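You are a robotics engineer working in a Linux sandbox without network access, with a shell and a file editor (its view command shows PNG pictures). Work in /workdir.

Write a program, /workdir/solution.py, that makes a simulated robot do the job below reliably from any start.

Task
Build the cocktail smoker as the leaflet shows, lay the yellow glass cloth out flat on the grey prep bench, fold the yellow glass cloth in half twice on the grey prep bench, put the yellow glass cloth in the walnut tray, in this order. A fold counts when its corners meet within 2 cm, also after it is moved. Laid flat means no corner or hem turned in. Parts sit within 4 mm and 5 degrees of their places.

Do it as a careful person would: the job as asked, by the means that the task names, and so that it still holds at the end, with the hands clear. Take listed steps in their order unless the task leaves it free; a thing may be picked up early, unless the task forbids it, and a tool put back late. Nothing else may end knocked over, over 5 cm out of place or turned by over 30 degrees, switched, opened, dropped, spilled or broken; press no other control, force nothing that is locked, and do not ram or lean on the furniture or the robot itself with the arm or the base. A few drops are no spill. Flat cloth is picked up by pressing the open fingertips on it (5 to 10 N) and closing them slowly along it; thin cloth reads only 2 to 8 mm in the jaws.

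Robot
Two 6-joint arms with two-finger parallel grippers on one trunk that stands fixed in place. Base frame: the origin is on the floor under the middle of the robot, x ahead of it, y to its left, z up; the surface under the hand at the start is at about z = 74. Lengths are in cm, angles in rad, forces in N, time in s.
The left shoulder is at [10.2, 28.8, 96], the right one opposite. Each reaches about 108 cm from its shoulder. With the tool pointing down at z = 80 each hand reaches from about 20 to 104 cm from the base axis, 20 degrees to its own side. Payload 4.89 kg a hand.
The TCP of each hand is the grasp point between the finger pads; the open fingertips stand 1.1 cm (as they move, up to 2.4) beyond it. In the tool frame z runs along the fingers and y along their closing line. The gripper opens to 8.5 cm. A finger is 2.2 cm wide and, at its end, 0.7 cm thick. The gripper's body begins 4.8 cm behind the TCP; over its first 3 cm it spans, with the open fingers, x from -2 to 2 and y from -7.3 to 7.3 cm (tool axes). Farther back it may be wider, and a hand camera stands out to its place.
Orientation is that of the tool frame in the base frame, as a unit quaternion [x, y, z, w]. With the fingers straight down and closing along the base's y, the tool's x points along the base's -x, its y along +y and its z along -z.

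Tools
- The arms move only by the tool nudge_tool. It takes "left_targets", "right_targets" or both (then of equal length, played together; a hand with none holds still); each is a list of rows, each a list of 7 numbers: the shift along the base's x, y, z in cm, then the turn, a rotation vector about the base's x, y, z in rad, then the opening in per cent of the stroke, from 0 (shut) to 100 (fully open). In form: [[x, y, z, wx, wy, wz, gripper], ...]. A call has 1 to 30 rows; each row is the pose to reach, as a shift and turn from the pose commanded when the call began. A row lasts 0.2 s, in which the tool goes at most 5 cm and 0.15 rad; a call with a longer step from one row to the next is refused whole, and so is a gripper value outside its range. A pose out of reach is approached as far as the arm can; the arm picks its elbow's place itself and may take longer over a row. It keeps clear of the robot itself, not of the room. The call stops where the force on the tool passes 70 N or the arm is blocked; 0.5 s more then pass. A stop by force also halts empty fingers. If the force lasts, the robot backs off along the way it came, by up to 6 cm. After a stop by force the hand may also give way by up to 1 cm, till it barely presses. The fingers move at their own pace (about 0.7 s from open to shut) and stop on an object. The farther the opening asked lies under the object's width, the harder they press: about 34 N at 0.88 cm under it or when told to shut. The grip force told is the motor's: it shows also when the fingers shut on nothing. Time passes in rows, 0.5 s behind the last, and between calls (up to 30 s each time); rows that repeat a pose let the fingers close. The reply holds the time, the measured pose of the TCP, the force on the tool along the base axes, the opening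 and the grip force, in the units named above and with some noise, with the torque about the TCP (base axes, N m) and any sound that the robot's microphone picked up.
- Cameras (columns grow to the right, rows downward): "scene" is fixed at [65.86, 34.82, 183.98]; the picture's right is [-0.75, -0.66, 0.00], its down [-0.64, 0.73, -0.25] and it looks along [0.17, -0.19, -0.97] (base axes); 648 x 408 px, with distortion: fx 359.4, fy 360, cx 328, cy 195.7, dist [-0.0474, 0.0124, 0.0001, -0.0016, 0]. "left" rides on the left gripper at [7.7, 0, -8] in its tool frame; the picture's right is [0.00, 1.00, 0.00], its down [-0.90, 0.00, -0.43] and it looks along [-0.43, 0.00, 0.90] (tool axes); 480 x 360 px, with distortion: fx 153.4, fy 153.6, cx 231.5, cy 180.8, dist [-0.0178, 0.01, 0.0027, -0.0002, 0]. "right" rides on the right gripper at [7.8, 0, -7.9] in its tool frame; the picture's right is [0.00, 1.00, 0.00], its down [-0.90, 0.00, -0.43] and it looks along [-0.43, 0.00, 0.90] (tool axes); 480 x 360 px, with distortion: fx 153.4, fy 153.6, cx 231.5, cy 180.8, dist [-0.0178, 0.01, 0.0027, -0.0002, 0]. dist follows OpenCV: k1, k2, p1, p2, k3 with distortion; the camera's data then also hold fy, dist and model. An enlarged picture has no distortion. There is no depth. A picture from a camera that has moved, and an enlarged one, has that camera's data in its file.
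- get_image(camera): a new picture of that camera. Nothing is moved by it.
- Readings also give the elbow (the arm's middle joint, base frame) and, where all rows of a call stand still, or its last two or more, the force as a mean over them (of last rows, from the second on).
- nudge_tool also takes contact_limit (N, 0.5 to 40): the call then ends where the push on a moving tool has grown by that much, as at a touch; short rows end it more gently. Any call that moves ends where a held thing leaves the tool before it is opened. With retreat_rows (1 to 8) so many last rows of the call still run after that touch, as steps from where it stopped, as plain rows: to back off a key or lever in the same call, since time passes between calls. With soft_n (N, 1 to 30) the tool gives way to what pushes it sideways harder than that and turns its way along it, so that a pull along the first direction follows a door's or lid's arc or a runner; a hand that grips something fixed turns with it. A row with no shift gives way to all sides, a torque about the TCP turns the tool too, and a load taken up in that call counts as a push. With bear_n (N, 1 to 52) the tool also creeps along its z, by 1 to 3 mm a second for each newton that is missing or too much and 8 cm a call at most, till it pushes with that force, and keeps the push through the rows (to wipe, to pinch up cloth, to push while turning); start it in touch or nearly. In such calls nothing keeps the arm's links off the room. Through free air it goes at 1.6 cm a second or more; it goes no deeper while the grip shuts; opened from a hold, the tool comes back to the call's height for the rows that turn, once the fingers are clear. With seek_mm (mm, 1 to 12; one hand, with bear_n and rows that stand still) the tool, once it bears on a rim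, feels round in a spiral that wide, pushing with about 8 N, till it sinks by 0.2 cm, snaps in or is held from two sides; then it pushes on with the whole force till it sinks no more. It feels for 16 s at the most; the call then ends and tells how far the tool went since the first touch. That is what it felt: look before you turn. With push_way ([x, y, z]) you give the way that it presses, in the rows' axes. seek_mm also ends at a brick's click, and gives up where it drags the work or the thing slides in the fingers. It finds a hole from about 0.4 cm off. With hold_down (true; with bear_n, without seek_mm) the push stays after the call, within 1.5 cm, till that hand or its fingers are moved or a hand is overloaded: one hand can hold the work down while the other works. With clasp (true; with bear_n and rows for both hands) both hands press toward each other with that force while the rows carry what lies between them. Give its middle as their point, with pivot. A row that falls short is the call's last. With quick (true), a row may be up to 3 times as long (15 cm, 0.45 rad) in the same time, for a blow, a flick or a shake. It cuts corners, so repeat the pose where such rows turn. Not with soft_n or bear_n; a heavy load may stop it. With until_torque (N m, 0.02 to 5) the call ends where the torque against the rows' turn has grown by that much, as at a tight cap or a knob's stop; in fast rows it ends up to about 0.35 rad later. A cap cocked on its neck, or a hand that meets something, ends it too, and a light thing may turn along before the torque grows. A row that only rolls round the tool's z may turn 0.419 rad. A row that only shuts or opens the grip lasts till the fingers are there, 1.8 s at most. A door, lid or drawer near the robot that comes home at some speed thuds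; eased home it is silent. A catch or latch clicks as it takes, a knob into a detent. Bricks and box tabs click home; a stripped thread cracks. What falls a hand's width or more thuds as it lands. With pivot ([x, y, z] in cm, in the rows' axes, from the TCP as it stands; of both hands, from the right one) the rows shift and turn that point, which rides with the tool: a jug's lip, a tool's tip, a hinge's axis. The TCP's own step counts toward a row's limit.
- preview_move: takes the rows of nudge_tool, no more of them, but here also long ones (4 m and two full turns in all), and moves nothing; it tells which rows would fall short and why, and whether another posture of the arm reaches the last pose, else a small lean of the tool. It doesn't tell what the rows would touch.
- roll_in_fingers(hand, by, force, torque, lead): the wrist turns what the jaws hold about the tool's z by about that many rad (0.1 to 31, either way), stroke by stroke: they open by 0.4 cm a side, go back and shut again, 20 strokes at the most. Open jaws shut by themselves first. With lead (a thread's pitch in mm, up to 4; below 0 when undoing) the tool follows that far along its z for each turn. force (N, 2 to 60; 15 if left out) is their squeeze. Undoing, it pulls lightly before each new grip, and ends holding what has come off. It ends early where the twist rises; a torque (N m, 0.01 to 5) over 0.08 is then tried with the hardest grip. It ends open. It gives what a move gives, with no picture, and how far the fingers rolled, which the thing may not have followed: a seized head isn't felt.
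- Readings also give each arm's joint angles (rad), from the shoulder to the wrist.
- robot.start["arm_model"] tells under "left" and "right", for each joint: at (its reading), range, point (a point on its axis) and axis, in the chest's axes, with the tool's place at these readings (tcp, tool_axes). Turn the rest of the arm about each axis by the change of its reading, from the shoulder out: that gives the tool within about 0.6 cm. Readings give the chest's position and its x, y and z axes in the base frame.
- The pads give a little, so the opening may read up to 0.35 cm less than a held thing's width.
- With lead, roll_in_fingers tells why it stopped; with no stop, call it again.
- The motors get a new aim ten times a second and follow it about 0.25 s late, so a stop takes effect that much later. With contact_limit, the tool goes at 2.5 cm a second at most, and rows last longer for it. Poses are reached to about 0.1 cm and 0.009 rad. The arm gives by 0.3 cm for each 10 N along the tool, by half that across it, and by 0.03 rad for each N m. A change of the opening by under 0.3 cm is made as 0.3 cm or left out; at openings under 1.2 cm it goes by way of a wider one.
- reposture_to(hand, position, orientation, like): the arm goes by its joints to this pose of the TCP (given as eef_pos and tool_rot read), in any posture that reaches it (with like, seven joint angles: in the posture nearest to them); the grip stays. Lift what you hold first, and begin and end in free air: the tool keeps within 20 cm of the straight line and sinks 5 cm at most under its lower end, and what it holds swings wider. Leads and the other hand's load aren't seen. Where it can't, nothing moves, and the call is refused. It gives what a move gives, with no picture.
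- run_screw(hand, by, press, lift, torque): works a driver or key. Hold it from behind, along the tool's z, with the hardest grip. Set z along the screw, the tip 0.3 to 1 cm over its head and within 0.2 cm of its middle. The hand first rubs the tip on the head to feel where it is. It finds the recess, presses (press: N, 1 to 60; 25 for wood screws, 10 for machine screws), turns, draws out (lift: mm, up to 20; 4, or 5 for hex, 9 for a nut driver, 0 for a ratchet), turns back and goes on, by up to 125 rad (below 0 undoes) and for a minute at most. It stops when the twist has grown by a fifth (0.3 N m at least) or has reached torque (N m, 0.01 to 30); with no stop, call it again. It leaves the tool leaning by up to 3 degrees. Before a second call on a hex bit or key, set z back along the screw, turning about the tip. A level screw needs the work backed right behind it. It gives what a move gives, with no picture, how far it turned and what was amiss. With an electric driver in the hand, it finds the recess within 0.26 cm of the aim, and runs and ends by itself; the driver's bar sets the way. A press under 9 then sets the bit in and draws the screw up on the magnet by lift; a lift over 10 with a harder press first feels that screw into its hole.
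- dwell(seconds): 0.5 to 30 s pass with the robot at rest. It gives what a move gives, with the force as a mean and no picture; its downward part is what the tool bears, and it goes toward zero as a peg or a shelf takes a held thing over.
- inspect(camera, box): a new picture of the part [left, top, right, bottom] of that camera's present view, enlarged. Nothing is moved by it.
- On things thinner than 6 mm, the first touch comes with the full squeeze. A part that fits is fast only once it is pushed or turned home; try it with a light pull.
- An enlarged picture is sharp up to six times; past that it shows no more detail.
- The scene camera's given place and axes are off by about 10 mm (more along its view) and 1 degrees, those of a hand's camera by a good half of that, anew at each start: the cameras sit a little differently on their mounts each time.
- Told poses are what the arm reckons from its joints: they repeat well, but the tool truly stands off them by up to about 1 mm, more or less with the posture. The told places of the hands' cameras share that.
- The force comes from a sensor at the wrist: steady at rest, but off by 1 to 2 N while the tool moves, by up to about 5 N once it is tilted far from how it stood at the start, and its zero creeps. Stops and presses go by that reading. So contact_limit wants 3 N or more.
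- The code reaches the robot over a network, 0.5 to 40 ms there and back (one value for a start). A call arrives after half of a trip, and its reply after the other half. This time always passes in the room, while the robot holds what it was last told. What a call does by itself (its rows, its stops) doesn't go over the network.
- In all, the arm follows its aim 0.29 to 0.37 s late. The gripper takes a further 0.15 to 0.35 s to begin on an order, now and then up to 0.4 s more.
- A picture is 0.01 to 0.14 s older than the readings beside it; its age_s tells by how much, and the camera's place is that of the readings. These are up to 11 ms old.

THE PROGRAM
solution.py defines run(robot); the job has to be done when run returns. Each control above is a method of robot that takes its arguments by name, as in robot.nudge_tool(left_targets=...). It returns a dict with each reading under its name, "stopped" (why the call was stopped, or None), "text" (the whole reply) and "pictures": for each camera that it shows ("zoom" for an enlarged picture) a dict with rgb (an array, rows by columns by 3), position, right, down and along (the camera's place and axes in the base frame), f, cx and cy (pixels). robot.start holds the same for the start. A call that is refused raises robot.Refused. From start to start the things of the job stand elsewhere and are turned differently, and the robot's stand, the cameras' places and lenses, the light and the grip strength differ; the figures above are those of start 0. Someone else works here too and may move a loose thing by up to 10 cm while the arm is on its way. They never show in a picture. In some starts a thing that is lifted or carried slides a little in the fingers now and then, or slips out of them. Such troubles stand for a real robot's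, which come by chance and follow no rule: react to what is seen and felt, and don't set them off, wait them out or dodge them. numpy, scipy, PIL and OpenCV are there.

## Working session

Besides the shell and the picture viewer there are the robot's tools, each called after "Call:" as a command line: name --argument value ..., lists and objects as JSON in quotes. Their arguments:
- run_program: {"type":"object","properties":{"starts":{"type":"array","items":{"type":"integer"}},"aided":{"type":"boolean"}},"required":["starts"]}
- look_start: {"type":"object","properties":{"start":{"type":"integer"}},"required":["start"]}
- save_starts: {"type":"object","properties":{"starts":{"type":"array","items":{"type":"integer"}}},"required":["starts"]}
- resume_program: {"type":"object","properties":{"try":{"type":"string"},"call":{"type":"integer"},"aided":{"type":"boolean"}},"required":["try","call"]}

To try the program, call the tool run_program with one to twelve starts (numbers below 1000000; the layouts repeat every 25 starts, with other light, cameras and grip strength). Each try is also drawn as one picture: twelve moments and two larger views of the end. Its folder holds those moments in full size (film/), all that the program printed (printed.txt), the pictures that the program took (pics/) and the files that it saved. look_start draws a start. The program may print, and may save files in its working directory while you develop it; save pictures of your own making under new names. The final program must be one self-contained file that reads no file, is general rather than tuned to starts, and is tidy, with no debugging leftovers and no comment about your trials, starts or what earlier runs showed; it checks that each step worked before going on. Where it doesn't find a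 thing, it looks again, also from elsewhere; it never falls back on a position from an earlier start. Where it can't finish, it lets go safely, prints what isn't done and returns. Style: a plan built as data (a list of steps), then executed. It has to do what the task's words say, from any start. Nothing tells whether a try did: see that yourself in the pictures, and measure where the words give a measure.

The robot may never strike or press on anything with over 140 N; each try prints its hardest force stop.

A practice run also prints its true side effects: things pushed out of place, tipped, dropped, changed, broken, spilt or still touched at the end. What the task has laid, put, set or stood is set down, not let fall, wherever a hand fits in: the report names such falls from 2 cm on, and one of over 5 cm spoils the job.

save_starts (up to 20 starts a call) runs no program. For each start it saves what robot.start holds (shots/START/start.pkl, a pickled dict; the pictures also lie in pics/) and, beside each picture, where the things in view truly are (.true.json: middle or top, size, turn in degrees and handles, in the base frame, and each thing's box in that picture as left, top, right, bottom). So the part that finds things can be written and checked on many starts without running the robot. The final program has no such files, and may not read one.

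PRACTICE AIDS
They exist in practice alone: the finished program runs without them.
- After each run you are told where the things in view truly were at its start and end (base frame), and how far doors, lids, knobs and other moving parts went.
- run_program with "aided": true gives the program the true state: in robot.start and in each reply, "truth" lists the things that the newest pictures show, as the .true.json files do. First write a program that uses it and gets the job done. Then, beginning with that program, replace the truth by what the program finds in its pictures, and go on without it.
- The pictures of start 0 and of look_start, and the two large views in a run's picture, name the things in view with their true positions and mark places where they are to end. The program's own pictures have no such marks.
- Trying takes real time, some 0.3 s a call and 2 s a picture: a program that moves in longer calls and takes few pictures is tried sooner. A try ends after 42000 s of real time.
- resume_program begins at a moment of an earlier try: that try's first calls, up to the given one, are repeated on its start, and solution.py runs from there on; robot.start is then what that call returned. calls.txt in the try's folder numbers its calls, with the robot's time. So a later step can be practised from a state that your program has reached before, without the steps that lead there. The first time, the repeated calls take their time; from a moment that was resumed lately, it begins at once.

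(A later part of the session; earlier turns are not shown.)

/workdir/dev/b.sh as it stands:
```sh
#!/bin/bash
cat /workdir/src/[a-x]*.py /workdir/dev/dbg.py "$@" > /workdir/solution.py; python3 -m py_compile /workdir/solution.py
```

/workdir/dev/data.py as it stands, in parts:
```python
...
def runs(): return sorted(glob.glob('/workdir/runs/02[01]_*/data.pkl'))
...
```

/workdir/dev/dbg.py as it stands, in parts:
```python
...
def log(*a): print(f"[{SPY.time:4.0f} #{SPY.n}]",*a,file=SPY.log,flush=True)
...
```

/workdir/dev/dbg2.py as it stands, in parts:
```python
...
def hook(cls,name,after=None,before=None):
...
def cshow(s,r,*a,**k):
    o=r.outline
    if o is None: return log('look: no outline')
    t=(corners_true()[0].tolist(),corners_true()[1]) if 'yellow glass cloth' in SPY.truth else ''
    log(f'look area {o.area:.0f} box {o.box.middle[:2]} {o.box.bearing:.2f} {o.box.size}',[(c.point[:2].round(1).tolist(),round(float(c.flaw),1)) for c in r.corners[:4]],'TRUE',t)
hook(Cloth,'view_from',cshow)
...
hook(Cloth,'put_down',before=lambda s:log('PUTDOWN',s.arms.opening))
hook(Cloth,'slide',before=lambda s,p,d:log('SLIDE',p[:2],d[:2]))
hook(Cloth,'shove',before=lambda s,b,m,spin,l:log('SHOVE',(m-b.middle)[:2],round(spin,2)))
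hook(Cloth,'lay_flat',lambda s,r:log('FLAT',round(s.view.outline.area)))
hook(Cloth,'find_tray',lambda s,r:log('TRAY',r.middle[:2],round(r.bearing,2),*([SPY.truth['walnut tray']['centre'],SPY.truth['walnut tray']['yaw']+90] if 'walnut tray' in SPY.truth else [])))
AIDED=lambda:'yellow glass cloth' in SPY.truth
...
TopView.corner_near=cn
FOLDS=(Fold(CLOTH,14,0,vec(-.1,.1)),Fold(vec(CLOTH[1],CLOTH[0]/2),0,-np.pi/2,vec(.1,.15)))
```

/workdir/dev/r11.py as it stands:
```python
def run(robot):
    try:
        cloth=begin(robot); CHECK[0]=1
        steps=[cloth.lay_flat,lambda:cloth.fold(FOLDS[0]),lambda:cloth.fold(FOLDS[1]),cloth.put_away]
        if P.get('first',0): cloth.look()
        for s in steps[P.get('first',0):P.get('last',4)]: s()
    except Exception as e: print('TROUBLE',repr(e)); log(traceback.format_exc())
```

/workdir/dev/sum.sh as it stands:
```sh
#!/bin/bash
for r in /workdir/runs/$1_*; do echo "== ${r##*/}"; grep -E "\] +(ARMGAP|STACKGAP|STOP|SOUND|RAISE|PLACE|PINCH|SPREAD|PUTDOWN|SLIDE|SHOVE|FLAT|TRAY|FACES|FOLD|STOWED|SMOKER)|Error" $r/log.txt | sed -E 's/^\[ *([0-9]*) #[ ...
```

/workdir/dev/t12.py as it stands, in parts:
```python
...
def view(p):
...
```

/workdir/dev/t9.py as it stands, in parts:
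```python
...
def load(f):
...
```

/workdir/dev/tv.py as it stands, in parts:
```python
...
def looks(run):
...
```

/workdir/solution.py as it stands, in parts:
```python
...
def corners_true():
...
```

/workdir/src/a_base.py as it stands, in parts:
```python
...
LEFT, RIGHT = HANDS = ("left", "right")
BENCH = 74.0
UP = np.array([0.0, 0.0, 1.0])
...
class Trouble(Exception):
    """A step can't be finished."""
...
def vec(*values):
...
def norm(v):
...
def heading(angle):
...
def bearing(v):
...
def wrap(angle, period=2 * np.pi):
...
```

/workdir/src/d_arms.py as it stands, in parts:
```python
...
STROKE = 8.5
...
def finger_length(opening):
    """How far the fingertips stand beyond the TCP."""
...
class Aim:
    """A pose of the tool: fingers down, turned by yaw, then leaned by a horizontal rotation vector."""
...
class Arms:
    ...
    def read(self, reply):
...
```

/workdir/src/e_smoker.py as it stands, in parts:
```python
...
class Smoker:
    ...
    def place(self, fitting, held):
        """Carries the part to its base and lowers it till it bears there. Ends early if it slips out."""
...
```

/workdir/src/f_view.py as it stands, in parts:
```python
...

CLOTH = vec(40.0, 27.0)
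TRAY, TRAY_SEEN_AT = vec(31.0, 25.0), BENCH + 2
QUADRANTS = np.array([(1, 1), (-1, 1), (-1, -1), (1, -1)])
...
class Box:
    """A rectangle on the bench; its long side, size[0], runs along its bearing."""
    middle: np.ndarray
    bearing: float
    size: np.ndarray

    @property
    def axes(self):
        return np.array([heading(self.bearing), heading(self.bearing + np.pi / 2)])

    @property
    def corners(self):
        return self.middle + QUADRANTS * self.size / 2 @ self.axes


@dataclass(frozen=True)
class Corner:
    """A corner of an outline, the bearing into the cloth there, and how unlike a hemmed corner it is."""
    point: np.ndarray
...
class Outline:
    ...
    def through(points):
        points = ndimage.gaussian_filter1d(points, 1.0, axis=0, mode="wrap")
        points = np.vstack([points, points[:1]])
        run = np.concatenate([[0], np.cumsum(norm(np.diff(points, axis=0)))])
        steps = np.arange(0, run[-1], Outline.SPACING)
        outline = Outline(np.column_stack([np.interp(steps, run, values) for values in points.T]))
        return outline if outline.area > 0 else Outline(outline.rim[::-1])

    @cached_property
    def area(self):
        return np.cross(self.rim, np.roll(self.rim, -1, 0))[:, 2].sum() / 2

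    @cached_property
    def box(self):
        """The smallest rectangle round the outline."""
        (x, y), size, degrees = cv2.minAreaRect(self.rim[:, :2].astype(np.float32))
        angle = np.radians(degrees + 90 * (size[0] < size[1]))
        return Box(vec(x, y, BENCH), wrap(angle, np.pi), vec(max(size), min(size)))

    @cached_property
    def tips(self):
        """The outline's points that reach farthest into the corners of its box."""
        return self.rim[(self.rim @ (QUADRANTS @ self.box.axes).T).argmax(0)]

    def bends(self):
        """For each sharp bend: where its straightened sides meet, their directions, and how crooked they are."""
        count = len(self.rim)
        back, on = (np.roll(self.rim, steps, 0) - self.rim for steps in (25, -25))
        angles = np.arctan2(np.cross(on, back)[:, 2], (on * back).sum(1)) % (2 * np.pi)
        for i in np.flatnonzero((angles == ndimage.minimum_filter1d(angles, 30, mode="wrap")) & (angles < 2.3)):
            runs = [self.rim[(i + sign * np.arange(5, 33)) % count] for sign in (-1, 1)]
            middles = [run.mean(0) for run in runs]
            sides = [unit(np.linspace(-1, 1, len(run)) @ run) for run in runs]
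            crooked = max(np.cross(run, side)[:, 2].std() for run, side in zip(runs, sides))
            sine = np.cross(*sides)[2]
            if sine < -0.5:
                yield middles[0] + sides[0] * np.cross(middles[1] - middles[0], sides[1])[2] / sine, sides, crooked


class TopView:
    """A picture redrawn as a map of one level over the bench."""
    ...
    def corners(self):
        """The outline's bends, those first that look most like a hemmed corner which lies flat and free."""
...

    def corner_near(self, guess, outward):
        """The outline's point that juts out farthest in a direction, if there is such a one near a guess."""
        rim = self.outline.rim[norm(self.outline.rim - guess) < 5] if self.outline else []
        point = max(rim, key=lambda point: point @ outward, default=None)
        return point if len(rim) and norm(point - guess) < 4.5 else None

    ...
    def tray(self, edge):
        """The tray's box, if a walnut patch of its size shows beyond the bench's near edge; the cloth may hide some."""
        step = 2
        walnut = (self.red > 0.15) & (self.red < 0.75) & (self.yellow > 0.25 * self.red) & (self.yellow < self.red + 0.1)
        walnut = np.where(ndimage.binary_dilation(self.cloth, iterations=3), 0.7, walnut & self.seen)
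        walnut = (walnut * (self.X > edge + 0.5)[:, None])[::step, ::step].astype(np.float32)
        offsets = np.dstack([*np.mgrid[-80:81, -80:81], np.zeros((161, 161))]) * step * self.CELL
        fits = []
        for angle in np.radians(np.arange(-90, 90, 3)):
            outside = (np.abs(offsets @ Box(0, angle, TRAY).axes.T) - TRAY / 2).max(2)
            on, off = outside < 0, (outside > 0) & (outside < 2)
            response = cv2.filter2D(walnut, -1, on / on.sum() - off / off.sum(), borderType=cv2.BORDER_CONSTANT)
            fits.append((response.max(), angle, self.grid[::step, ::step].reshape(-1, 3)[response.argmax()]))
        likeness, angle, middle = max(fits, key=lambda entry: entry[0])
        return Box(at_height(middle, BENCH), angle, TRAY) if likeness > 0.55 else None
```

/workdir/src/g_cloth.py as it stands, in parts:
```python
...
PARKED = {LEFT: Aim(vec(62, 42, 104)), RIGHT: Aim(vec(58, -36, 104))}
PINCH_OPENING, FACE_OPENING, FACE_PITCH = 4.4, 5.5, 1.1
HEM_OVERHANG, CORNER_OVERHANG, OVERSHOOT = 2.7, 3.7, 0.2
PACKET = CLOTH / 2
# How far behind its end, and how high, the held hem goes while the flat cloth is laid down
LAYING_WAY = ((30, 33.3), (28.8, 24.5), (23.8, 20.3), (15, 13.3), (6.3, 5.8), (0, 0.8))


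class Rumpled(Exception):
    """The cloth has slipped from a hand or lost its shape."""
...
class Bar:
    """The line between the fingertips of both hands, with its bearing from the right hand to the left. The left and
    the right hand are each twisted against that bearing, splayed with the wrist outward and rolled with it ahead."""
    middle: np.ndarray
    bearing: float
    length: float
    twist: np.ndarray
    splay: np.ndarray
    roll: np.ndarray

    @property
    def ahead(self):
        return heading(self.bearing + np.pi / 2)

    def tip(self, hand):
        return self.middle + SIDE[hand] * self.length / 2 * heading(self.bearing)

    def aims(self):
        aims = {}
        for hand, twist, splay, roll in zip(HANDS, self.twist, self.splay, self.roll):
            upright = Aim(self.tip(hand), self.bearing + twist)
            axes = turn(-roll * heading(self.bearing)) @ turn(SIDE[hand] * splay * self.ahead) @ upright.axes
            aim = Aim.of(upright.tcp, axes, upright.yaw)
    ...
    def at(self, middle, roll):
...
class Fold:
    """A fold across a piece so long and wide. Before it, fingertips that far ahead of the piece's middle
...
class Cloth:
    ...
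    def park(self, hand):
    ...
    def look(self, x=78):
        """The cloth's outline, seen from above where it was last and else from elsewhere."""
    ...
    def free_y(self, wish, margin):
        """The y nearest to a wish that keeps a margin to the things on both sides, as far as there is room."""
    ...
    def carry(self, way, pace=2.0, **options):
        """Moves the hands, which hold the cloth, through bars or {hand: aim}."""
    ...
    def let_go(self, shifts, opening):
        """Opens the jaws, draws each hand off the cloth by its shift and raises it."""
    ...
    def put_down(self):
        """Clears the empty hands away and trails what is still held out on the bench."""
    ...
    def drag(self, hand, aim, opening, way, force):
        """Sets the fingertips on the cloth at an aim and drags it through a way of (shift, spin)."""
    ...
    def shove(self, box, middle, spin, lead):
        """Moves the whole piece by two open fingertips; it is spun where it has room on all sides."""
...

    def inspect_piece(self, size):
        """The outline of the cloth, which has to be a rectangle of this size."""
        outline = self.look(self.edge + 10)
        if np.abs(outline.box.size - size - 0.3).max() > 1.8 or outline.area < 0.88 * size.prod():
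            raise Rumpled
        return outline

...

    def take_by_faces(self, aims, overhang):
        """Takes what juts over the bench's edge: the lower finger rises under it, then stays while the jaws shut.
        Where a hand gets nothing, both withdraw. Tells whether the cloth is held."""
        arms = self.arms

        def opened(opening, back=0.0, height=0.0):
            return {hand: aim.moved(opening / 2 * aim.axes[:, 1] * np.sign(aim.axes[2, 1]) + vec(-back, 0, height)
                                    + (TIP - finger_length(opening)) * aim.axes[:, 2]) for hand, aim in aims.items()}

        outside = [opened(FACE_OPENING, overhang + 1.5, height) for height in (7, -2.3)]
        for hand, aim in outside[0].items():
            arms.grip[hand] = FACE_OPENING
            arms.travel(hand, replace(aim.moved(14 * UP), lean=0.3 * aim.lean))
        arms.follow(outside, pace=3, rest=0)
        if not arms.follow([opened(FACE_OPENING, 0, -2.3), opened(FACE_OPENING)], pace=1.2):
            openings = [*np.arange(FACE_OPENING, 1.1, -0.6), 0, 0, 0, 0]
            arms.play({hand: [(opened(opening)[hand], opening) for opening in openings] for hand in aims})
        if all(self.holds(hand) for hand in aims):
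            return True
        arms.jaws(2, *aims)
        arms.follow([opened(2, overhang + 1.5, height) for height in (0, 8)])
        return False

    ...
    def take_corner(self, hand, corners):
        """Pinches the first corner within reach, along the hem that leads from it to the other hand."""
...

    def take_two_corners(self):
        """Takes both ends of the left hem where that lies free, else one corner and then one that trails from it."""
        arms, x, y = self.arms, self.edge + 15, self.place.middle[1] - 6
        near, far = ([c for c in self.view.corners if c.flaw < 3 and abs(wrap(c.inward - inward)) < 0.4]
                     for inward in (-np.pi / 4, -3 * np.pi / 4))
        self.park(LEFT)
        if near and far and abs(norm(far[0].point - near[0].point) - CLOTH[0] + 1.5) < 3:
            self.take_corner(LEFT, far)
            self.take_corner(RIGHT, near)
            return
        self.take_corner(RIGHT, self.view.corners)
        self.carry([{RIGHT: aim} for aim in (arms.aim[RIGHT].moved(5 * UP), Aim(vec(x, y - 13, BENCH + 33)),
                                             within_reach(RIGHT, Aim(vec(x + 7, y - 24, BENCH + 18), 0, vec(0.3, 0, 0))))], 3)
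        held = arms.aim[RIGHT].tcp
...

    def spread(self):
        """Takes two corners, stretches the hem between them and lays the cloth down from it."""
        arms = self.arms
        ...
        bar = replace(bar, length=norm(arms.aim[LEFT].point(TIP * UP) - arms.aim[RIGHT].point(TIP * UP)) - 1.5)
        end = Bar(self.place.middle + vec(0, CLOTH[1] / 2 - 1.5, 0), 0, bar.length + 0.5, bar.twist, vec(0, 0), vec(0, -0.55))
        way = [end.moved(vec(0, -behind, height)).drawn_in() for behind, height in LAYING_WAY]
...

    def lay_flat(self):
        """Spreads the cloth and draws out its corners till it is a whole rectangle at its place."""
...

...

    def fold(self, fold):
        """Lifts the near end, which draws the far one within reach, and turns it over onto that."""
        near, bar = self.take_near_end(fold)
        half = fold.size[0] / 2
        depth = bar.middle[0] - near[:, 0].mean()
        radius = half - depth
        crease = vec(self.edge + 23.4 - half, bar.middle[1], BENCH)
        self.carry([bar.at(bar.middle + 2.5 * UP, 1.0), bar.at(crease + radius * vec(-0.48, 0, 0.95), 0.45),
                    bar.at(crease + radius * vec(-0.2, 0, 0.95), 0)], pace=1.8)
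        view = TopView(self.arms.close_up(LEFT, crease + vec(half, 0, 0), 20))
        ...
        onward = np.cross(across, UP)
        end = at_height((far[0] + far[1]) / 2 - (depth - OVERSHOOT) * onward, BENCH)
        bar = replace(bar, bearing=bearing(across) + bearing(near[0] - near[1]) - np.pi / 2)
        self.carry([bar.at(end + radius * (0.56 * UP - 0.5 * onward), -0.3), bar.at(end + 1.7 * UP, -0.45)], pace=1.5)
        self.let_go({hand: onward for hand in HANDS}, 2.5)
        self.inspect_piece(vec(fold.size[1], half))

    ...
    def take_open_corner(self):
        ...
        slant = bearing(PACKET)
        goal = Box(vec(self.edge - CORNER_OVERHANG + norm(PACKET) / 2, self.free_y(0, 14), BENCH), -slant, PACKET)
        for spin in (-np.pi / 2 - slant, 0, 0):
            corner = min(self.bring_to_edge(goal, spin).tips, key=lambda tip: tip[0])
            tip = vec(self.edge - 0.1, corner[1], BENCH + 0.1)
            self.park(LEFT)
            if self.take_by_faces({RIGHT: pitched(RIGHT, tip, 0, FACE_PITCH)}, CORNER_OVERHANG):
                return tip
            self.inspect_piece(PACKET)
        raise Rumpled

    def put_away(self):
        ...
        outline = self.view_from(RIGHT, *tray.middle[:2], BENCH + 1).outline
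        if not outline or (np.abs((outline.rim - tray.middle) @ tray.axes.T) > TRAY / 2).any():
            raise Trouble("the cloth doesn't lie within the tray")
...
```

View /workdir/view/a.png

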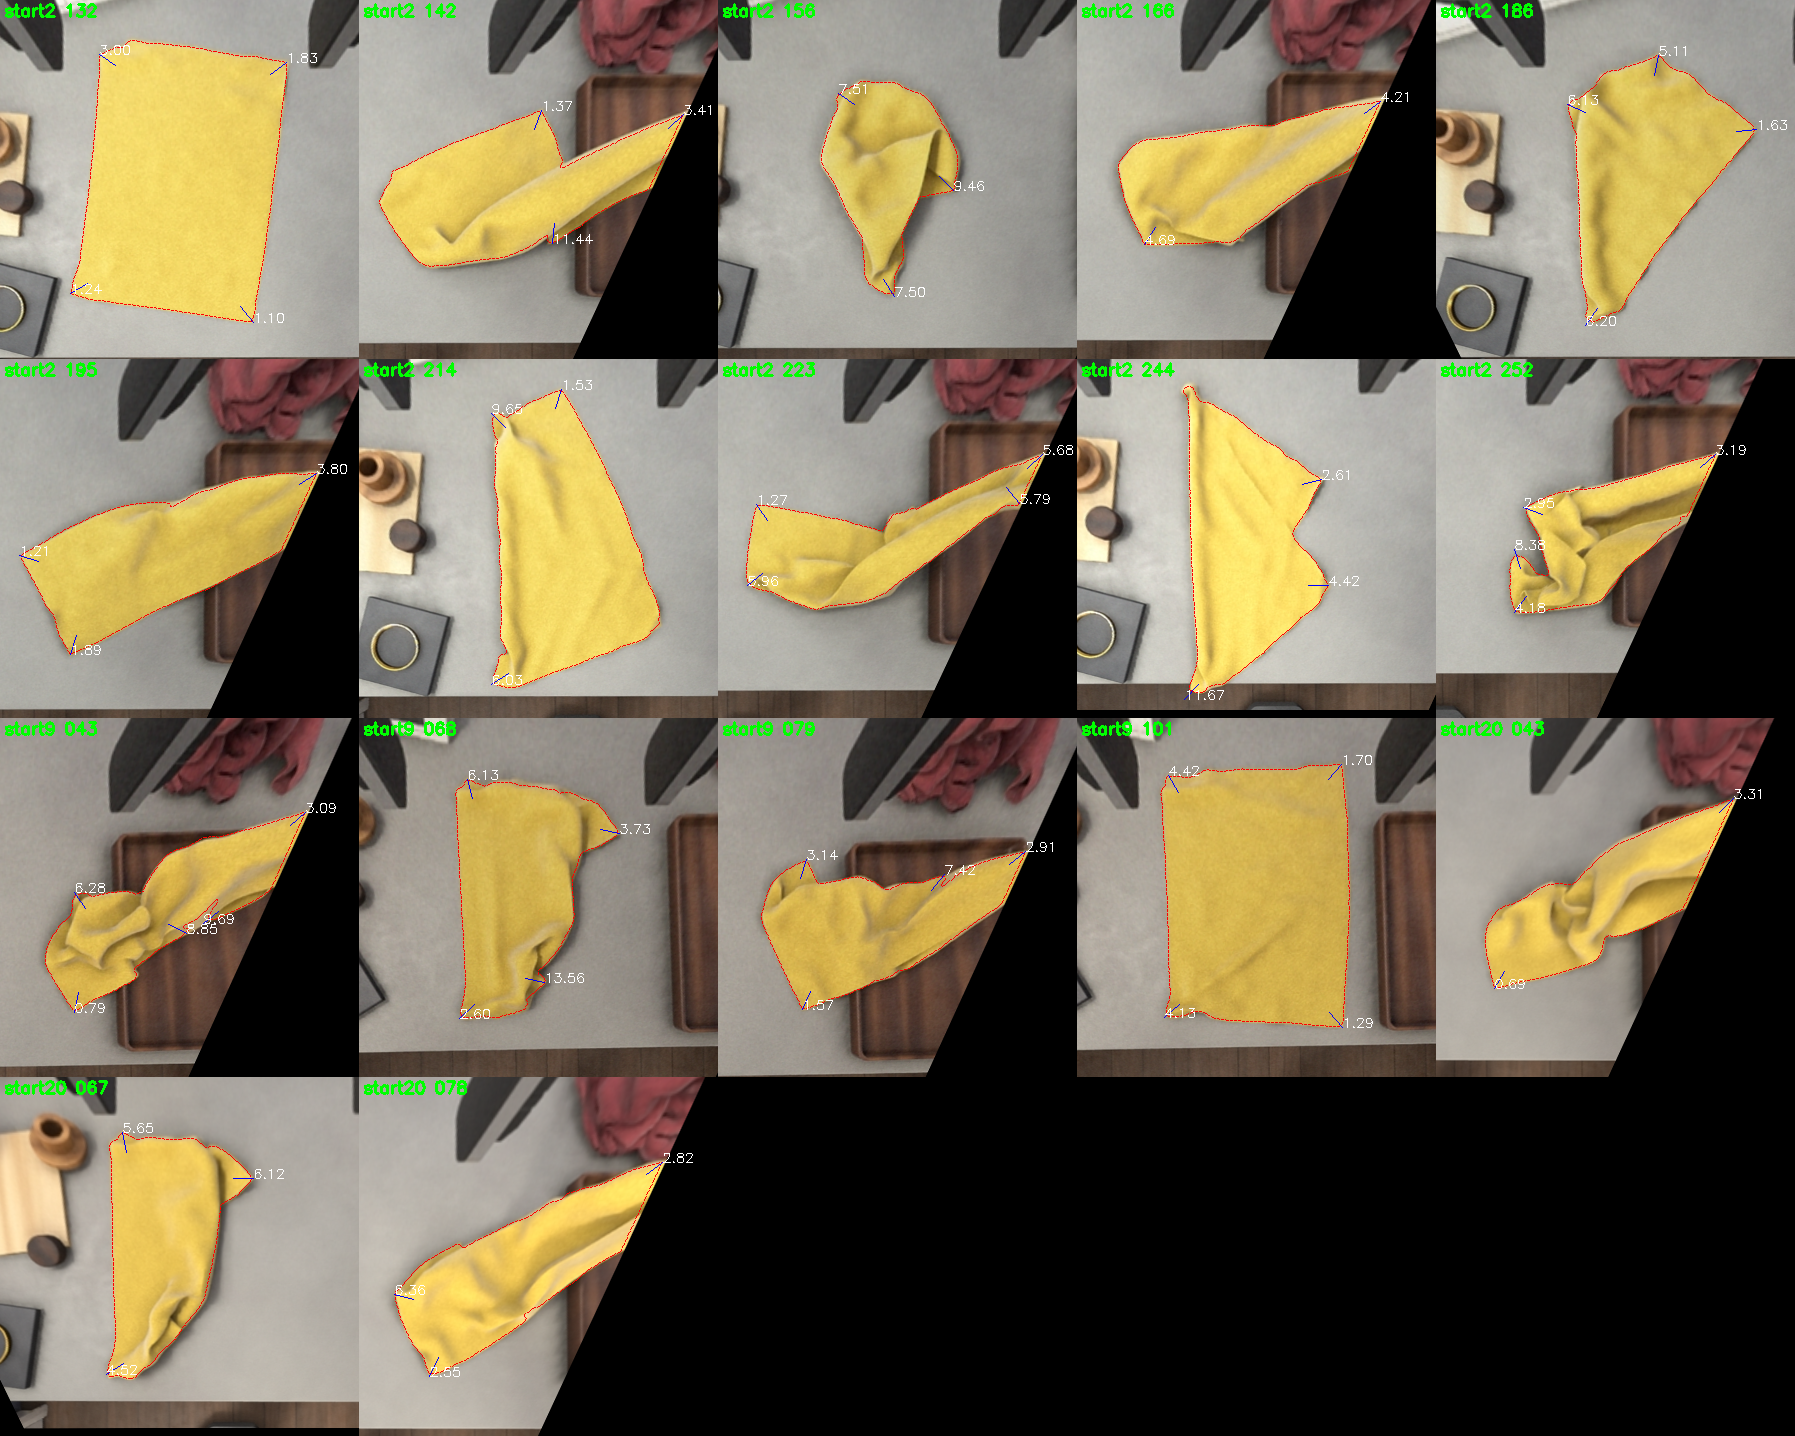

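```bash
cd /workdir && cp src/g_cloth.py dev/g_cloth_slide.txt && cp src/f_view.py dev/f_view_slide.txt && python3 - <<'EOF'
p='src/f_view.py'; s=open(p).read()
a=s.index('    @cached_property\n    def box(self):'); b=s.index('    def bends(self):')
s=s[:a]+'''    @cached_property
    def box(self):
        """The rectangle along which most of the outline runs."""
        steps = np.roll(self.rim, -10, 0) - np.roll(self.rim, 10, 0)
        outward = bearing(steps.T) - np.pi / 2
        angle = np.angle(np.exp(4j * outward).sum()) / 4
        sides = np.round((outward - angle) / (np.pi / 2)) % 4
        normals = [heading(angle + side * np.pi / 2) for side in range(4)]
        reach = vec(*(np.median(self.rim[sides == side] @ normal) for side, normal in enumerate(normals)))
        size = reach[:2] + reach[2:]
        return Box(reach @ normals / 2 + BENCH * UP, wrap(angle + np.pi / 2 * size.argmax(), np.pi), np.sort(size)[::-1])

    @cached_property
    def misfit(self):
        """How far the outline strays from its box at the most, or stays away from a corner of it."""
        return max(np.abs(self.box.excess(self.rim)).max(), norm(self.box.corners[:, None] - self.rim).min(1).max())

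'''+s[b:]
s=s.replace('''        return self.middle + QUADRANTS * self.size / 2 @ self.axes
''','''        return self.middle + QUADRANTS * self.size / 2 @ self.axes

    def excess(self, points):
        """How far points lie outside the rectangle; below zero inside it."""
        return (np.abs((points - self.middle) @ self.axes.T) - self.size / 2).max(-1)
''')
a=s.index('    @property\n    def is_whole'); b=s.index('    def corner_near')
s=s[:a]+s[b:]
s=s.replace("outside = (np.abs(offsets @ Box(0, angle, TRAY).axes.T) - TRAY / 2).max(2)","outside = Box(0, angle, TRAY).excess(offsets)")
open(p,'w').write(s)
EOF
cat > dev/t18.py <<'EOF'
exec(open('/workdir/dev/tv.py').read().split("if __name__=='__main__':\n    fs")[0])
import re
for run in sys.argv[1:]:
    L=looks(run); lines=[l for l in open(f'/workdir/runs/{run}/log.txt') if '] look' in l]
    L=L[-len(lines):]
    for f,l in list(zip(L,lines))[:int(os.environ.get('N',14))]:
        o=TopView(load(f)).outline
        if o is None or 'TRUE (' not in l: continue
        C,op=eval(l.split('TRUE')[1]); C=np.array(C)
        if op<.9: continue
        # fit ideal rectangle to true corners
        d=[norm(C[i]-C[j]) for i,j in ((0,1),(2,3),(0,3),(1,2),(0,2),(1,3))]
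        print(run[4:],f[-12:-9],f'area {o.area:.0f} size {o.box.size} misfit {o.misfit:.2f} open {op}',np.round(np.array(d)-[40,40,27,27,48.26,48.26],1),(C[:,2]-74.1).round(1))
EOF
python3 dev/t18.py 049_start0 049_start4 049_start6 049_start8 049_start10 049_start9 049_start20 050_start2 051_start1; N=7 python3 dev/t18.py 049_start1 049_start2 049_start5
```

```text
start0 068 area 1062 size [39.58 27.07] misfit 1.63 open 0.92 [-0.6 -3.3 -3.2 -0.1 -2.  -3.2] [0.  0.  0.5 0. ]
start0 080 area 1133 size [40.12 28.34] misfit 0.87 open 0.98 [-0.8 -1.3 -0.8  0.2 -1.  -1.1] [0.  0.  0.3 0. ]
start0 091 area 1146 size [40.55 28.31] misfit 0.61 open 0.99 [-0.6 -1.3  0.2  0.  -0.5 -0.8] [0.  0.  0.3 0. ]
start0 102 area 1150 size [40.64 28.32] misfit 0.82 open 1.0 [-0.3 -1.4  0.2  0.4 -0.6 -0.5] [0.  0.  0.3 0. ]
start0 113 area 1147 size [40.87 28.2 ] misfit 1.41 open 0.98 [-0.5 -1.8  0.1  0.3 -1.  -0.6] [ 0.  -0.3 -1.6  0. ]
start4 067 area 1041 size [38.45 27.12] misfit 1.10 open 0.98 [-0.6 -2.8 -0.  -0.1 -0.8 -2.1] [0. 0. 0. 0.]
start4 079 area 1057 size [38.73 27.18] misfit 0.67 open 0.99 [-1.  -0.9  0.1  0.2 -0.5 -0.9] [0. 0. 0. 0.]
start4 090 area 1056 size [39. 27.] misfit 0.67 open 1.0 [-0.7 -1.4  0.   0.3 -0.6 -0.9] [ 0.  -0.7 -1.   0. ]
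start6 067 area 1015 size [38.82 26.34] misfit 2.38 open 0.92 [-0.6 -3.2 -3.6 -0.3 -1.3 -4.2] [0. 0. 0. 0.]
start6 079 area 1058 size [39.61 26.95] misfit 1.55 open 0.96 [-0.7 -0.8 -3.5  0.3 -0.7 -2.4] [0.  0.  0.  0.5]
start6 090 area 1088 size [39.69 27.41] misfit 0.67 open 0.99 [-0.6 -1.3 -0.2  0.5 -0.5 -0.8] [0. 0. 0. 0.]
start6 101 area 1090 size [39.89 27.31] misfit 0.76 open 1.0 [-0.7 -1.2 -0.4  0.5 -0.6 -0.9] [ 0.  -0.6 -0.8  0. ]
start8 067 area 1007 size [37.87 26.88] misfit 1.48 open 0.96 [-0.8 -3.3 -1.7  0.  -1.6 -2.8] [0.  0.  0.3 0. ]
start8 079 area 1023 size [38.38 26.76] misfit 1.17 open 0.99 [-1.  -1.4 -1.4  0.3 -0.8 -1.8] [0.  0.  0.1 0. ]
start8 090 area 1033 size [38.56 26.93] misfit 1.08 open 0.98 [-1.  -1.4 -1.3  0.3 -0.8 -1.7] [0.  0.  0.1 0. ]
start8 101 area 1035 size [38.68 26.87] misfit 0.79 open 0.99 [-0.7 -1.7 -0.1  0.5 -0.9 -0.9] [0.  0.  0.2 0.1]
start8 112 area 1023 size [38.28 26.84] misfit 1.28 open 0.98 [-0.6 -2.9 -0.2  0.2 -2.  -0.9] [ 0.  -0.6 -2.2  0.1]
start10 067 area 949 size [36.69 26.19] misfit 1.59 open 0.97 [-0.6 -3.2 -2.   0.  -1.5 -2.8] [0.  0.  0.2 0. ]
start10 079 area 976 size [37.43 26.13] misfit 0.89 open 0.98 [-0.7 -1.5 -1.7  0.2 -0.7 -2.1] [0.  0.  0.  1.7]
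start10 090 area 983 size [37.48 26.21] misfit 0.64 open 0.99 [-0.8 -0.6 -0.3  0.4 -0.2 -1. ] [0.  0.  0.  0.1]
start10 100 area 979 size [37.58 26.23] misfit 0.88 open 0.99 [-0.6 -1.2 -0.2  0.4 -0.7 -0.6] [ 0.  -0.3 -1.4  0.2]
start9 101 area 1021 size [37.93 27.1 ] misfit 1.55 open 0.96 [-0.3 -3.5 -0.3 -0.9 -1.9 -2. ] [0.  0.  0.4 0. ]
start9 111 area 1055 size [38.65 27.31] misfit 0.72 open 0.98 [-0.7 -1.3  0.2 -0.5 -0.5 -1.3] [0. 0. 0. 0.]
start9 121 area 1072 size [39.08 27.42] misfit 0.50 open 0.99 [-0.5 -0.8  0.3  0.1 -0.4 -0.4] [0. 0. 0. 0.]
start9 132 area 1063 size [38.97 27.34] misfit 1.05 open 0.98 [-0.4 -1.5  0.2  0.3 -0.8 -0.5] [ 0.  -0.6 -1.2  0. ]
start20 100 area 1017 size [37.87 26.99] misfit 1.48 open 0.96 [-2.  -4.6 -0.2 -2.9 -3.  -4.3] [0. 0. 0. 0.]
start20 111 area 1064 size [39.17 27.27] misfit 1.39 open 0.99 [-2.  -1.4  0.2 -1.1 -0.6 -2.7] [0.  0.  0.  0.1]
start20 122 area 1064 size [39.18 27.27] misfit 1.34 open 1.0 [-1.9 -1.4  0.3 -1.1 -0.6 -2.6] [0.  0.  0.  0.1]
start20 132 area 1062 size [39.03 27.29] misfit 1.41 open 0.99 [-2.2 -0.9  0.3 -1.1 -0.6 -2.4] [0. 0. 0. 0.]
start20 142 area 1067 size [39.19 27.29] misfit 0.99 open 1.0 [-1.2 -1.1  0.3 -0.7 -0.5 -1.6] [0. 0. 0. 0.]
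start20 152 area 1064 size [39.06 27.3 ] misfit 0.64 open 0.99 [-0.7 -0.8  0.4  0.1 -0.6 -0.4] [0. 0. 0. 0.]
start20 162 area 1048 size [38.66 27.05] misfit 0.97 open 1.0 [-1.4 -2.1  0.3 -0.1 -1.4 -1.3] [ 0.  -1.4 -1.6  0. ]
start2 073 area 1053 size [38.92 27.29] misfit 2.70 open 0.96 [-0.6 -6.5 -1.7 -0.1 -1.2 -6. ] [0.  0.  0.1 0. ]
start2 084 area 1072 size [39.48 27.22] misfit 1.89 open 0.97 [-1.  -4.9 -1.6  0.3 -0.9 -4.9] [ 0.  -1.3  0.   0. ]
start2 114 area 1103 size [39.93 27.68] misfit 0.95 open 1.0 [-0.4 -1.7 -0.3  0.6  0.  -1.7] [0.  0.1 0.  1.8]
start1 073 area 1002 size [37.8  26.71] misfit 2.68 open 0.95 [-3.7 -4.3  0.1 -3.5 -1.9 -6.8] [0.  0.  0.3 0. ]
start1 084 area 1023 size [38.7  26.81] misfit 2.86 open 0.99 [-3.6 -2.9  0.3 -3.3 -1.3 -6. ] [ 0.   0.  -1.4  0. ]
start1 114 area 1064 size [39.21 27.3 ] misfit 2.44 open 1.0 [-2.9 -2.4  0.5 -2.3 -0.9 -4.7] [0.  1.8 1.4 1.6]
start1 067 area 1003 size [37.85 26.77] misfit 2.71 open 0.95 [-3.7 -4.3  0.1 -3.5 -1.9 -6.8] [0.  0.  0.3 0. ]
start1 079 area 1042 size [38.83 27.  ] misfit 2.00 open 0.99 [-3.3 -2.3  0.3 -2.1 -0.8 -5. ] [0.  0.  0.2 0. ]
start1 090 area 1046 size [38.7  27.12] misfit 1.83 open 0.98 [-2.8 -1.3  0.5 -1.4 -0.8 -3.2] [0.  0.  0.1 0. ]
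start1 101 area 1050 size [38.8  27.13] misfit 1.31 open 0.99 [-2.1 -1.8  0.5 -1.  -0.8 -2.7] [0.  0.  0.2 0. ]
start2 067 area 1053 size [38.92 27.26] misfit 2.74 open 0.96 [-0.6 -6.5 -1.7 -0.1 -1.2 -6. ] [0.  0.  0.1 0. ]
start2 079 area 1077 size [39.31 27.45] misfit 1.93 open 0.98 [-0.9 -4.7 -2.1  0.2 -0.9 -5. ] [0.  0.  0.2 0. ]
start2 090 area 1078 size [39.31 27.44] misfit 1.85 open 0.99 [-1.  -4.6 -2.1  0.2 -0.9 -5. ] [0.  0.  0.2 0. ]
start2 100 area 1083 size [39.44 27.47] misfit 2.04 open 0.98 [-0.6 -5.  -2.1  0.5 -0.9 -4.8] [0.  0.  0.2 0. ]
start5 067 area 1049 size [39.09 26.61] misfit 0.87 open 0.95 [-0.7 -2.8 -3.5 -0.1 -2.7 -2.3] [0. 0. 0. 0.]
start5 079 area 1057 size [39.79 26.5 ] misfit 0.80 open 0.95 [-0.8 -1.9 -3.3  0.1 -2.2 -1.8] [0. 0. 0. 0.]
start5 090 area 1058 size [39.88 26.51] misfit 0.78 open 0.95 [-0.7 -1.9 -3.3  0.  -2.  -2. ] [0. 0. 0. 0.]
start5 101 area 1070 size [39.83 26.76] misfit 0.87 open 0.95 [-0.8 -1.3 -3.4  0.3 -2.3 -1.2] [0. 0. 0. 0.]
```

```bash
cd /workdir && python3 - <<'EOF'
p='src/f_view.py'; s=open(p).read()
s=s.replace("CLOTH = vec(40.0, 27.0)","CLOTH = vec(39.5, 27.3)")
s=s.replace('''    def bends(self):''','''    @cached_property
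    def tips(self):
        """The outline's points that reach farthest into the corners of its box."""
        return self.rim[(self.rim @ (QUADRANTS @ self.box.axes).T).argmax(0)]

    def bends(self):''')
open(p,'w').write(s)

p='src/g_cloth.py'; s=open(p).read()
s=s.replace("PINCH_OPENING, FACE_OPENING, FACE_PITCH = 4.4, 5.5, 1.1\nHEM_OVERHANG, CORNER_OVERHANG, OVERSHOOT = 2.7, 3.7, 0.2",
"PINCH_OPENING, FACE_OPENING, FACE_PITCH, FACE_INSET = 4.4, 6.5, 1.1, 2.2\nHEM_OVERHANG, CORNER_OVERHANG, FLOP = 2.6, 3.6, 0.8")
s=s.replace('''(6.3, 5.8), (0, 0.8))
''','''(6.3, 5.8), (0, 0.8))
# How far beyond the bench's edge, how high and how rolled the hands go while they draw the cloth over that edge
DRAWING_WAY = ((3, 41, 0.2), (-6, 41, 0), (-6, 6, 0), (4, 3, -0.3), (24, 1.7, -0.45))
''')
s=s.replace("for height in (7, -2.3)]","for height in (7, -3.2)]").replace("opened(FACE_OPENING, 0, -2.3)","opened(FACE_OPENING, 0, -3.2)")
a=s.index('    def inspect_piece'); b=s.index('    def take_by_faces')
s=s[:a]+'''    def inspect_piece(self, size, slack):
        """The outline of the cloth, which has to be a rectangle of this size."""
        outline = self.look(self.edge + 10)
        if np.abs(outline.box.size - size).max() > slack:
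            raise Rumpled
        return outline

    def bring_to_edge(self, size, turned, overhang, y, spin, lead=0):
        """Shoves the piece, which has to be spun by about that angle, till it lies so turned and juts over the edge."""
        outline = self.view.outline
        for _ in range(4):
            box = outline.box
            spin += wrap(turned - box.bearing - spin, np.pi)
            goal = vec(self.edge - overhang + Box(0, turned, box.size).corners[:, 0].max(), y, BENCH)
            if abs(spin) < 0.07 and abs(goal[0] - box.middle[0] + 0.2) < 0.7 and abs(y - box.middle[1]) < 2.5:
                return outline
            self.shove(box, goal, spin, lead)
            outline, spin = self.inspect_piece(size, size[0] / 6), 0
        raise Rumpled

'''+s[b:]
a=s.index('    def take_two_corners'); b=s.index('        self.take_corner(RIGHT, self.view.corners)')
s=s[:a]+'''    def take_two_corners(self):
        """Takes one corner, and then with the other hand one that trails from it."""
        arms, x, y = self.arms, self.edge + 15, self.place.middle[1] - 6
        self.park(LEFT)
'''+s[b:]
s=s.replace('''        end = Bar(self.place.middle + vec(0, CLOTH[1] / 2 - 1.5, 0)''','''        if bar.length < CLOTH[1]:
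            self.draw_over_edge(bar)
            return
        end = Bar(self.place.middle + vec(0, CLOTH[1] / 2 - 1.5, 0)''')
a=s.index('    def lay_flat'); b=s.index('    def fold(self')
s=s[:a]+'''    def draw_over_edge(self, bar):
        """Hangs the cloth, held by a short hem, before the bench and draws it up over the edge, which strokes it flat."""
        y = self.free_y(5, CLOTH[1] / 2 + 2)
        way = [bar.at(vec(self.edge + ahead, y, BENCH + height), roll) for ahead, height, roll in DRAWING_WAY]
        self.carry([bar.at(vec(self.edge + 5, y, BENCH + 20), 0.5), *way], pace=3)
        self.let_go({hand: vec(1, 0, 0) for hand in HANDS}, 2.5)
        aim = Aim(vec(self.edge + 20, y, BENCH + finger_length(STROKE)))
        self.drag(LEFT, aim, STROKE, [(vec(15, 0, 0), 0)], 4)

    def turn_over(self):
        self.draw_over_edge(self.take_near_end(FIRST_FOLD)[1])
        return self.look()

    def lay_flat(self):
        """Spreads the cloth and turns it over till it is a whole rectangle."""
        for _ in range(10):
            outline = self.look()
            if outline.misfit < 1 and outline.area > 0.97 * CLOTH.prod():
                return
            try:
                if outline.area > 0.8 * CLOTH.prod():
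                    self.turn_over()
                    self.turn_over()
                else:
                    self.spread()
            except Rumpled:
                self.put_down()
        raise Trouble("the cloth doesn't lie flat")

    # Folding

    def take_near_end(self, fold):
        """Brings the piece's near end over the edge and takes it at both sides; gives its box and the hands' bar."""
        for spin in (fold.spin, 0, 0):
            box = self.bring_to_edge(fold.size, 0, HEM_OVERHANG, self.free_y(5, fold.size[1] / 2 + 2), spin, fold.lead).box
            bar = Bar(vec(self.edge - 0.1, box.corners[1:3, 1].mean(), BENCH + 0.1), np.pi / 2,
                      box.size[1] - 2 * FACE_INSET, vec(-np.pi, 0), fold.splay, np.full(2, FACE_PITCH))
            if self.take_by_faces(bar.aims(), HEM_OVERHANG):
                self.carry([bar.at(bar.middle + 2.5 * UP, 1.0)])
                return box, bar
            self.look(self.edge + 10)
        raise Rumpled

'''+s[b:]
s=s.replace('''        near, bar = self.take_near_end(fold)
''','''        box, bar = self.take_near_end(fold)
''').replace("depth = bar.middle[0] - near[:, 0].mean()","depth = bar.middle[0] - box.corners[1:3, 0].mean()")
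s=s.replace('''        self.carry([bar.at(bar.middle + 2.5 * UP, 1.0), bar.at(crease + radius * vec(-0.48, 0, 0.95), 0.45),
                    bar.at(crease + radius * vec(-0.2, 0, 0.95), 0)], pace=1.8)''','''        self.carry([bar.at(crease + radius * vec(ahead, 0, 0.95), roll) for ahead, roll in ((-0.48, 0.45), (-0.33, 0))], 1.8)''')
s=s.replace("(depth - OVERSHOOT) * onward","(depth + FLOP) * onward")
s=s.replace("bar = replace(bar, bearing=bearing(across) + bearing(near[0] - near[1]) - np.pi / 2)","bar = replace(bar, bearing=bearing(across) - box.bearing)")
s=s.replace("self.inspect_piece(vec(fold.size[1], half))","self.inspect_piece(vec(fold.size[1], half), 1.8)")
a=s.index('        goal = Box(vec(self.edge - CORNER_OVERHANG'); b=s.index('            tip = vec(self.edge - 0.1, corner')
s=s[:a]+'''        for spin in (-np.pi / 2 - slant, 0, 0):
            outline = self.bring_to_edge(PACKET, -slant, CORNER_OVERHANG, self.free_y(0, 14), spin)
            corner = min(outline.box.corners, key=lambda corner: corner[0])
'''+s[b:]
s=s.replace("            self.inspect_piece(PACKET)\n","            self.look(self.edge + 10)\n")
s=s.replace("(np.abs((outline.rim - tray.middle) @ tray.axes.T) > TRAY / 2).any()","tray.excess(outline.rim).max() > 0")
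s=s.replace('''    splay: np.ndarray


class Cloth:''','''    splay: np.ndarray


FIRST_FOLD = Fold(CLOTH, 14, 0, vec(-0.1, 0.1))
SECOND_FOLD = Fold(vec(CLOTH[1], CLOTH[0] / 2), 0, -np.pi / 2, vec(0.1, 0.15))


class Cloth:''')
open(p,'w').write(s)
EOF
grep -n "near\[" src/g_cloth.py; sed -n '/def fold(self/,/def take_open/p' src/g_cloth.py
```

```text
    def fold(self, fold):
        """Lifts the near end, which draws the far one within reach, and turns it over onto that."""
        box, bar = self.take_near_end(fold)
        half = fold.size[0] / 2
        depth = bar.middle[0] - box.corners[1:3, 0].mean()
        radius = half - depth
        crease = vec(self.edge + 23.4 - half, bar.middle[1], BENCH)
        self.carry([bar.at(crease + radius * vec(ahead, 0, 0.95), roll) for ahead, roll in ((-0.48, 0.45), (-0.33, 0))], 1.8)
        view = TopView(self.arms.close_up(LEFT, crease + vec(half, 0, 0), 20))
        far = [view.corner_near(crease + vec(half, side * fold.size[1] / 2, 0), vec(1, side, 0)) for side in (1, -1)]
        if far[0] is None or far[1] is None:
            raise Rumpled
        across = unit(far[0] - far[1])
        onward = np.cross(across, UP)
        end = at_height((far[0] + far[1]) / 2 - (depth + FLOP) * onward, BENCH)
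        bar = replace(bar, bearing=bearing(across) - box.bearing)
        self.carry([bar.at(end + radius * (0.56 * UP - 0.5 * onward), -0.3), bar.at(end + 1.7 * UP, -0.45)], pace=1.5)
        self.let_go({hand: onward for hand in HANDS}, 2.5)
        self.inspect_piece(vec(fold.size[1], half), 1.8)

    # Putting away

    def take_open_corner(self):
```

```bash
cd /workdir && python3 - <<'EOF'
p='src/g_cloth.py'; s=open(p).read()
s=s.replace("bearing(across) - box.bearing","bearing(across) + box.bearing")
s=s.replace('''        if bar.length < CLOTH[1]:
            self.draw_over_edge(bar)''','''        if 20 < bar.length < CLOTH[1]:
            self.draw_over_edge(replace(bar, splay=FIRST_FOLD.splay))''')
open(p,'w').write(s)
p='dev/dbg2.py'; s=open(p).read()
s=s.replace("hook(Cloth,'slide',before=lambda s,p,d:log('SLIDE',p[:2],d[:2]))\n",'''def quality(s):
    o=s.view.outline; t=''
    if AIDED():
        C,op=corners_true(); d=[norm(C[i]-C[j]) for i,j in ((0,1),(2,3),(0,3),(1,2),(0,2),(1,3))]
        t=f"{np.round(np.array(d)-[39.5,39.5,27.3,27.3,48,48],1)} z{(C[:,2]-74.1).round(1)}"
    return f"{o.area:.0f} m{o.misfit:.2f} {t}"
hook(Cloth,'turn_over',lambda s,r:log('TURNED',quality(s)))
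''')
s=s.replace("log('FLAT',round(s.view.outline.area))","log('FLAT',quality(s))")
s=s.replace("FOLDS=(Fold(CLOTH,14,0,vec(-.1,.1)),Fold(vec(CLOTH[1],CLOTH[0]/2),0,-np.pi/2,vec(.1,.15)))","FOLDS=(FIRST_FOLD,SECOND_FOLD)")
s=s.replace("{o.box.size}',","{o.box.size} m{o.misfit:.2f}',")
open(p,'w').write(s)
EOF
sed -i 's/SLIDE|SHOVE/TURNED|SHOVE/' dev/sum.sh; echo '{}' > dev/par.json; dev/b.sh dev/r4.py dev/dbg2.py dev/r11.py; python3 -m pyflakes solution.py 2>/dev/null | head
```

```text
(no output)
```

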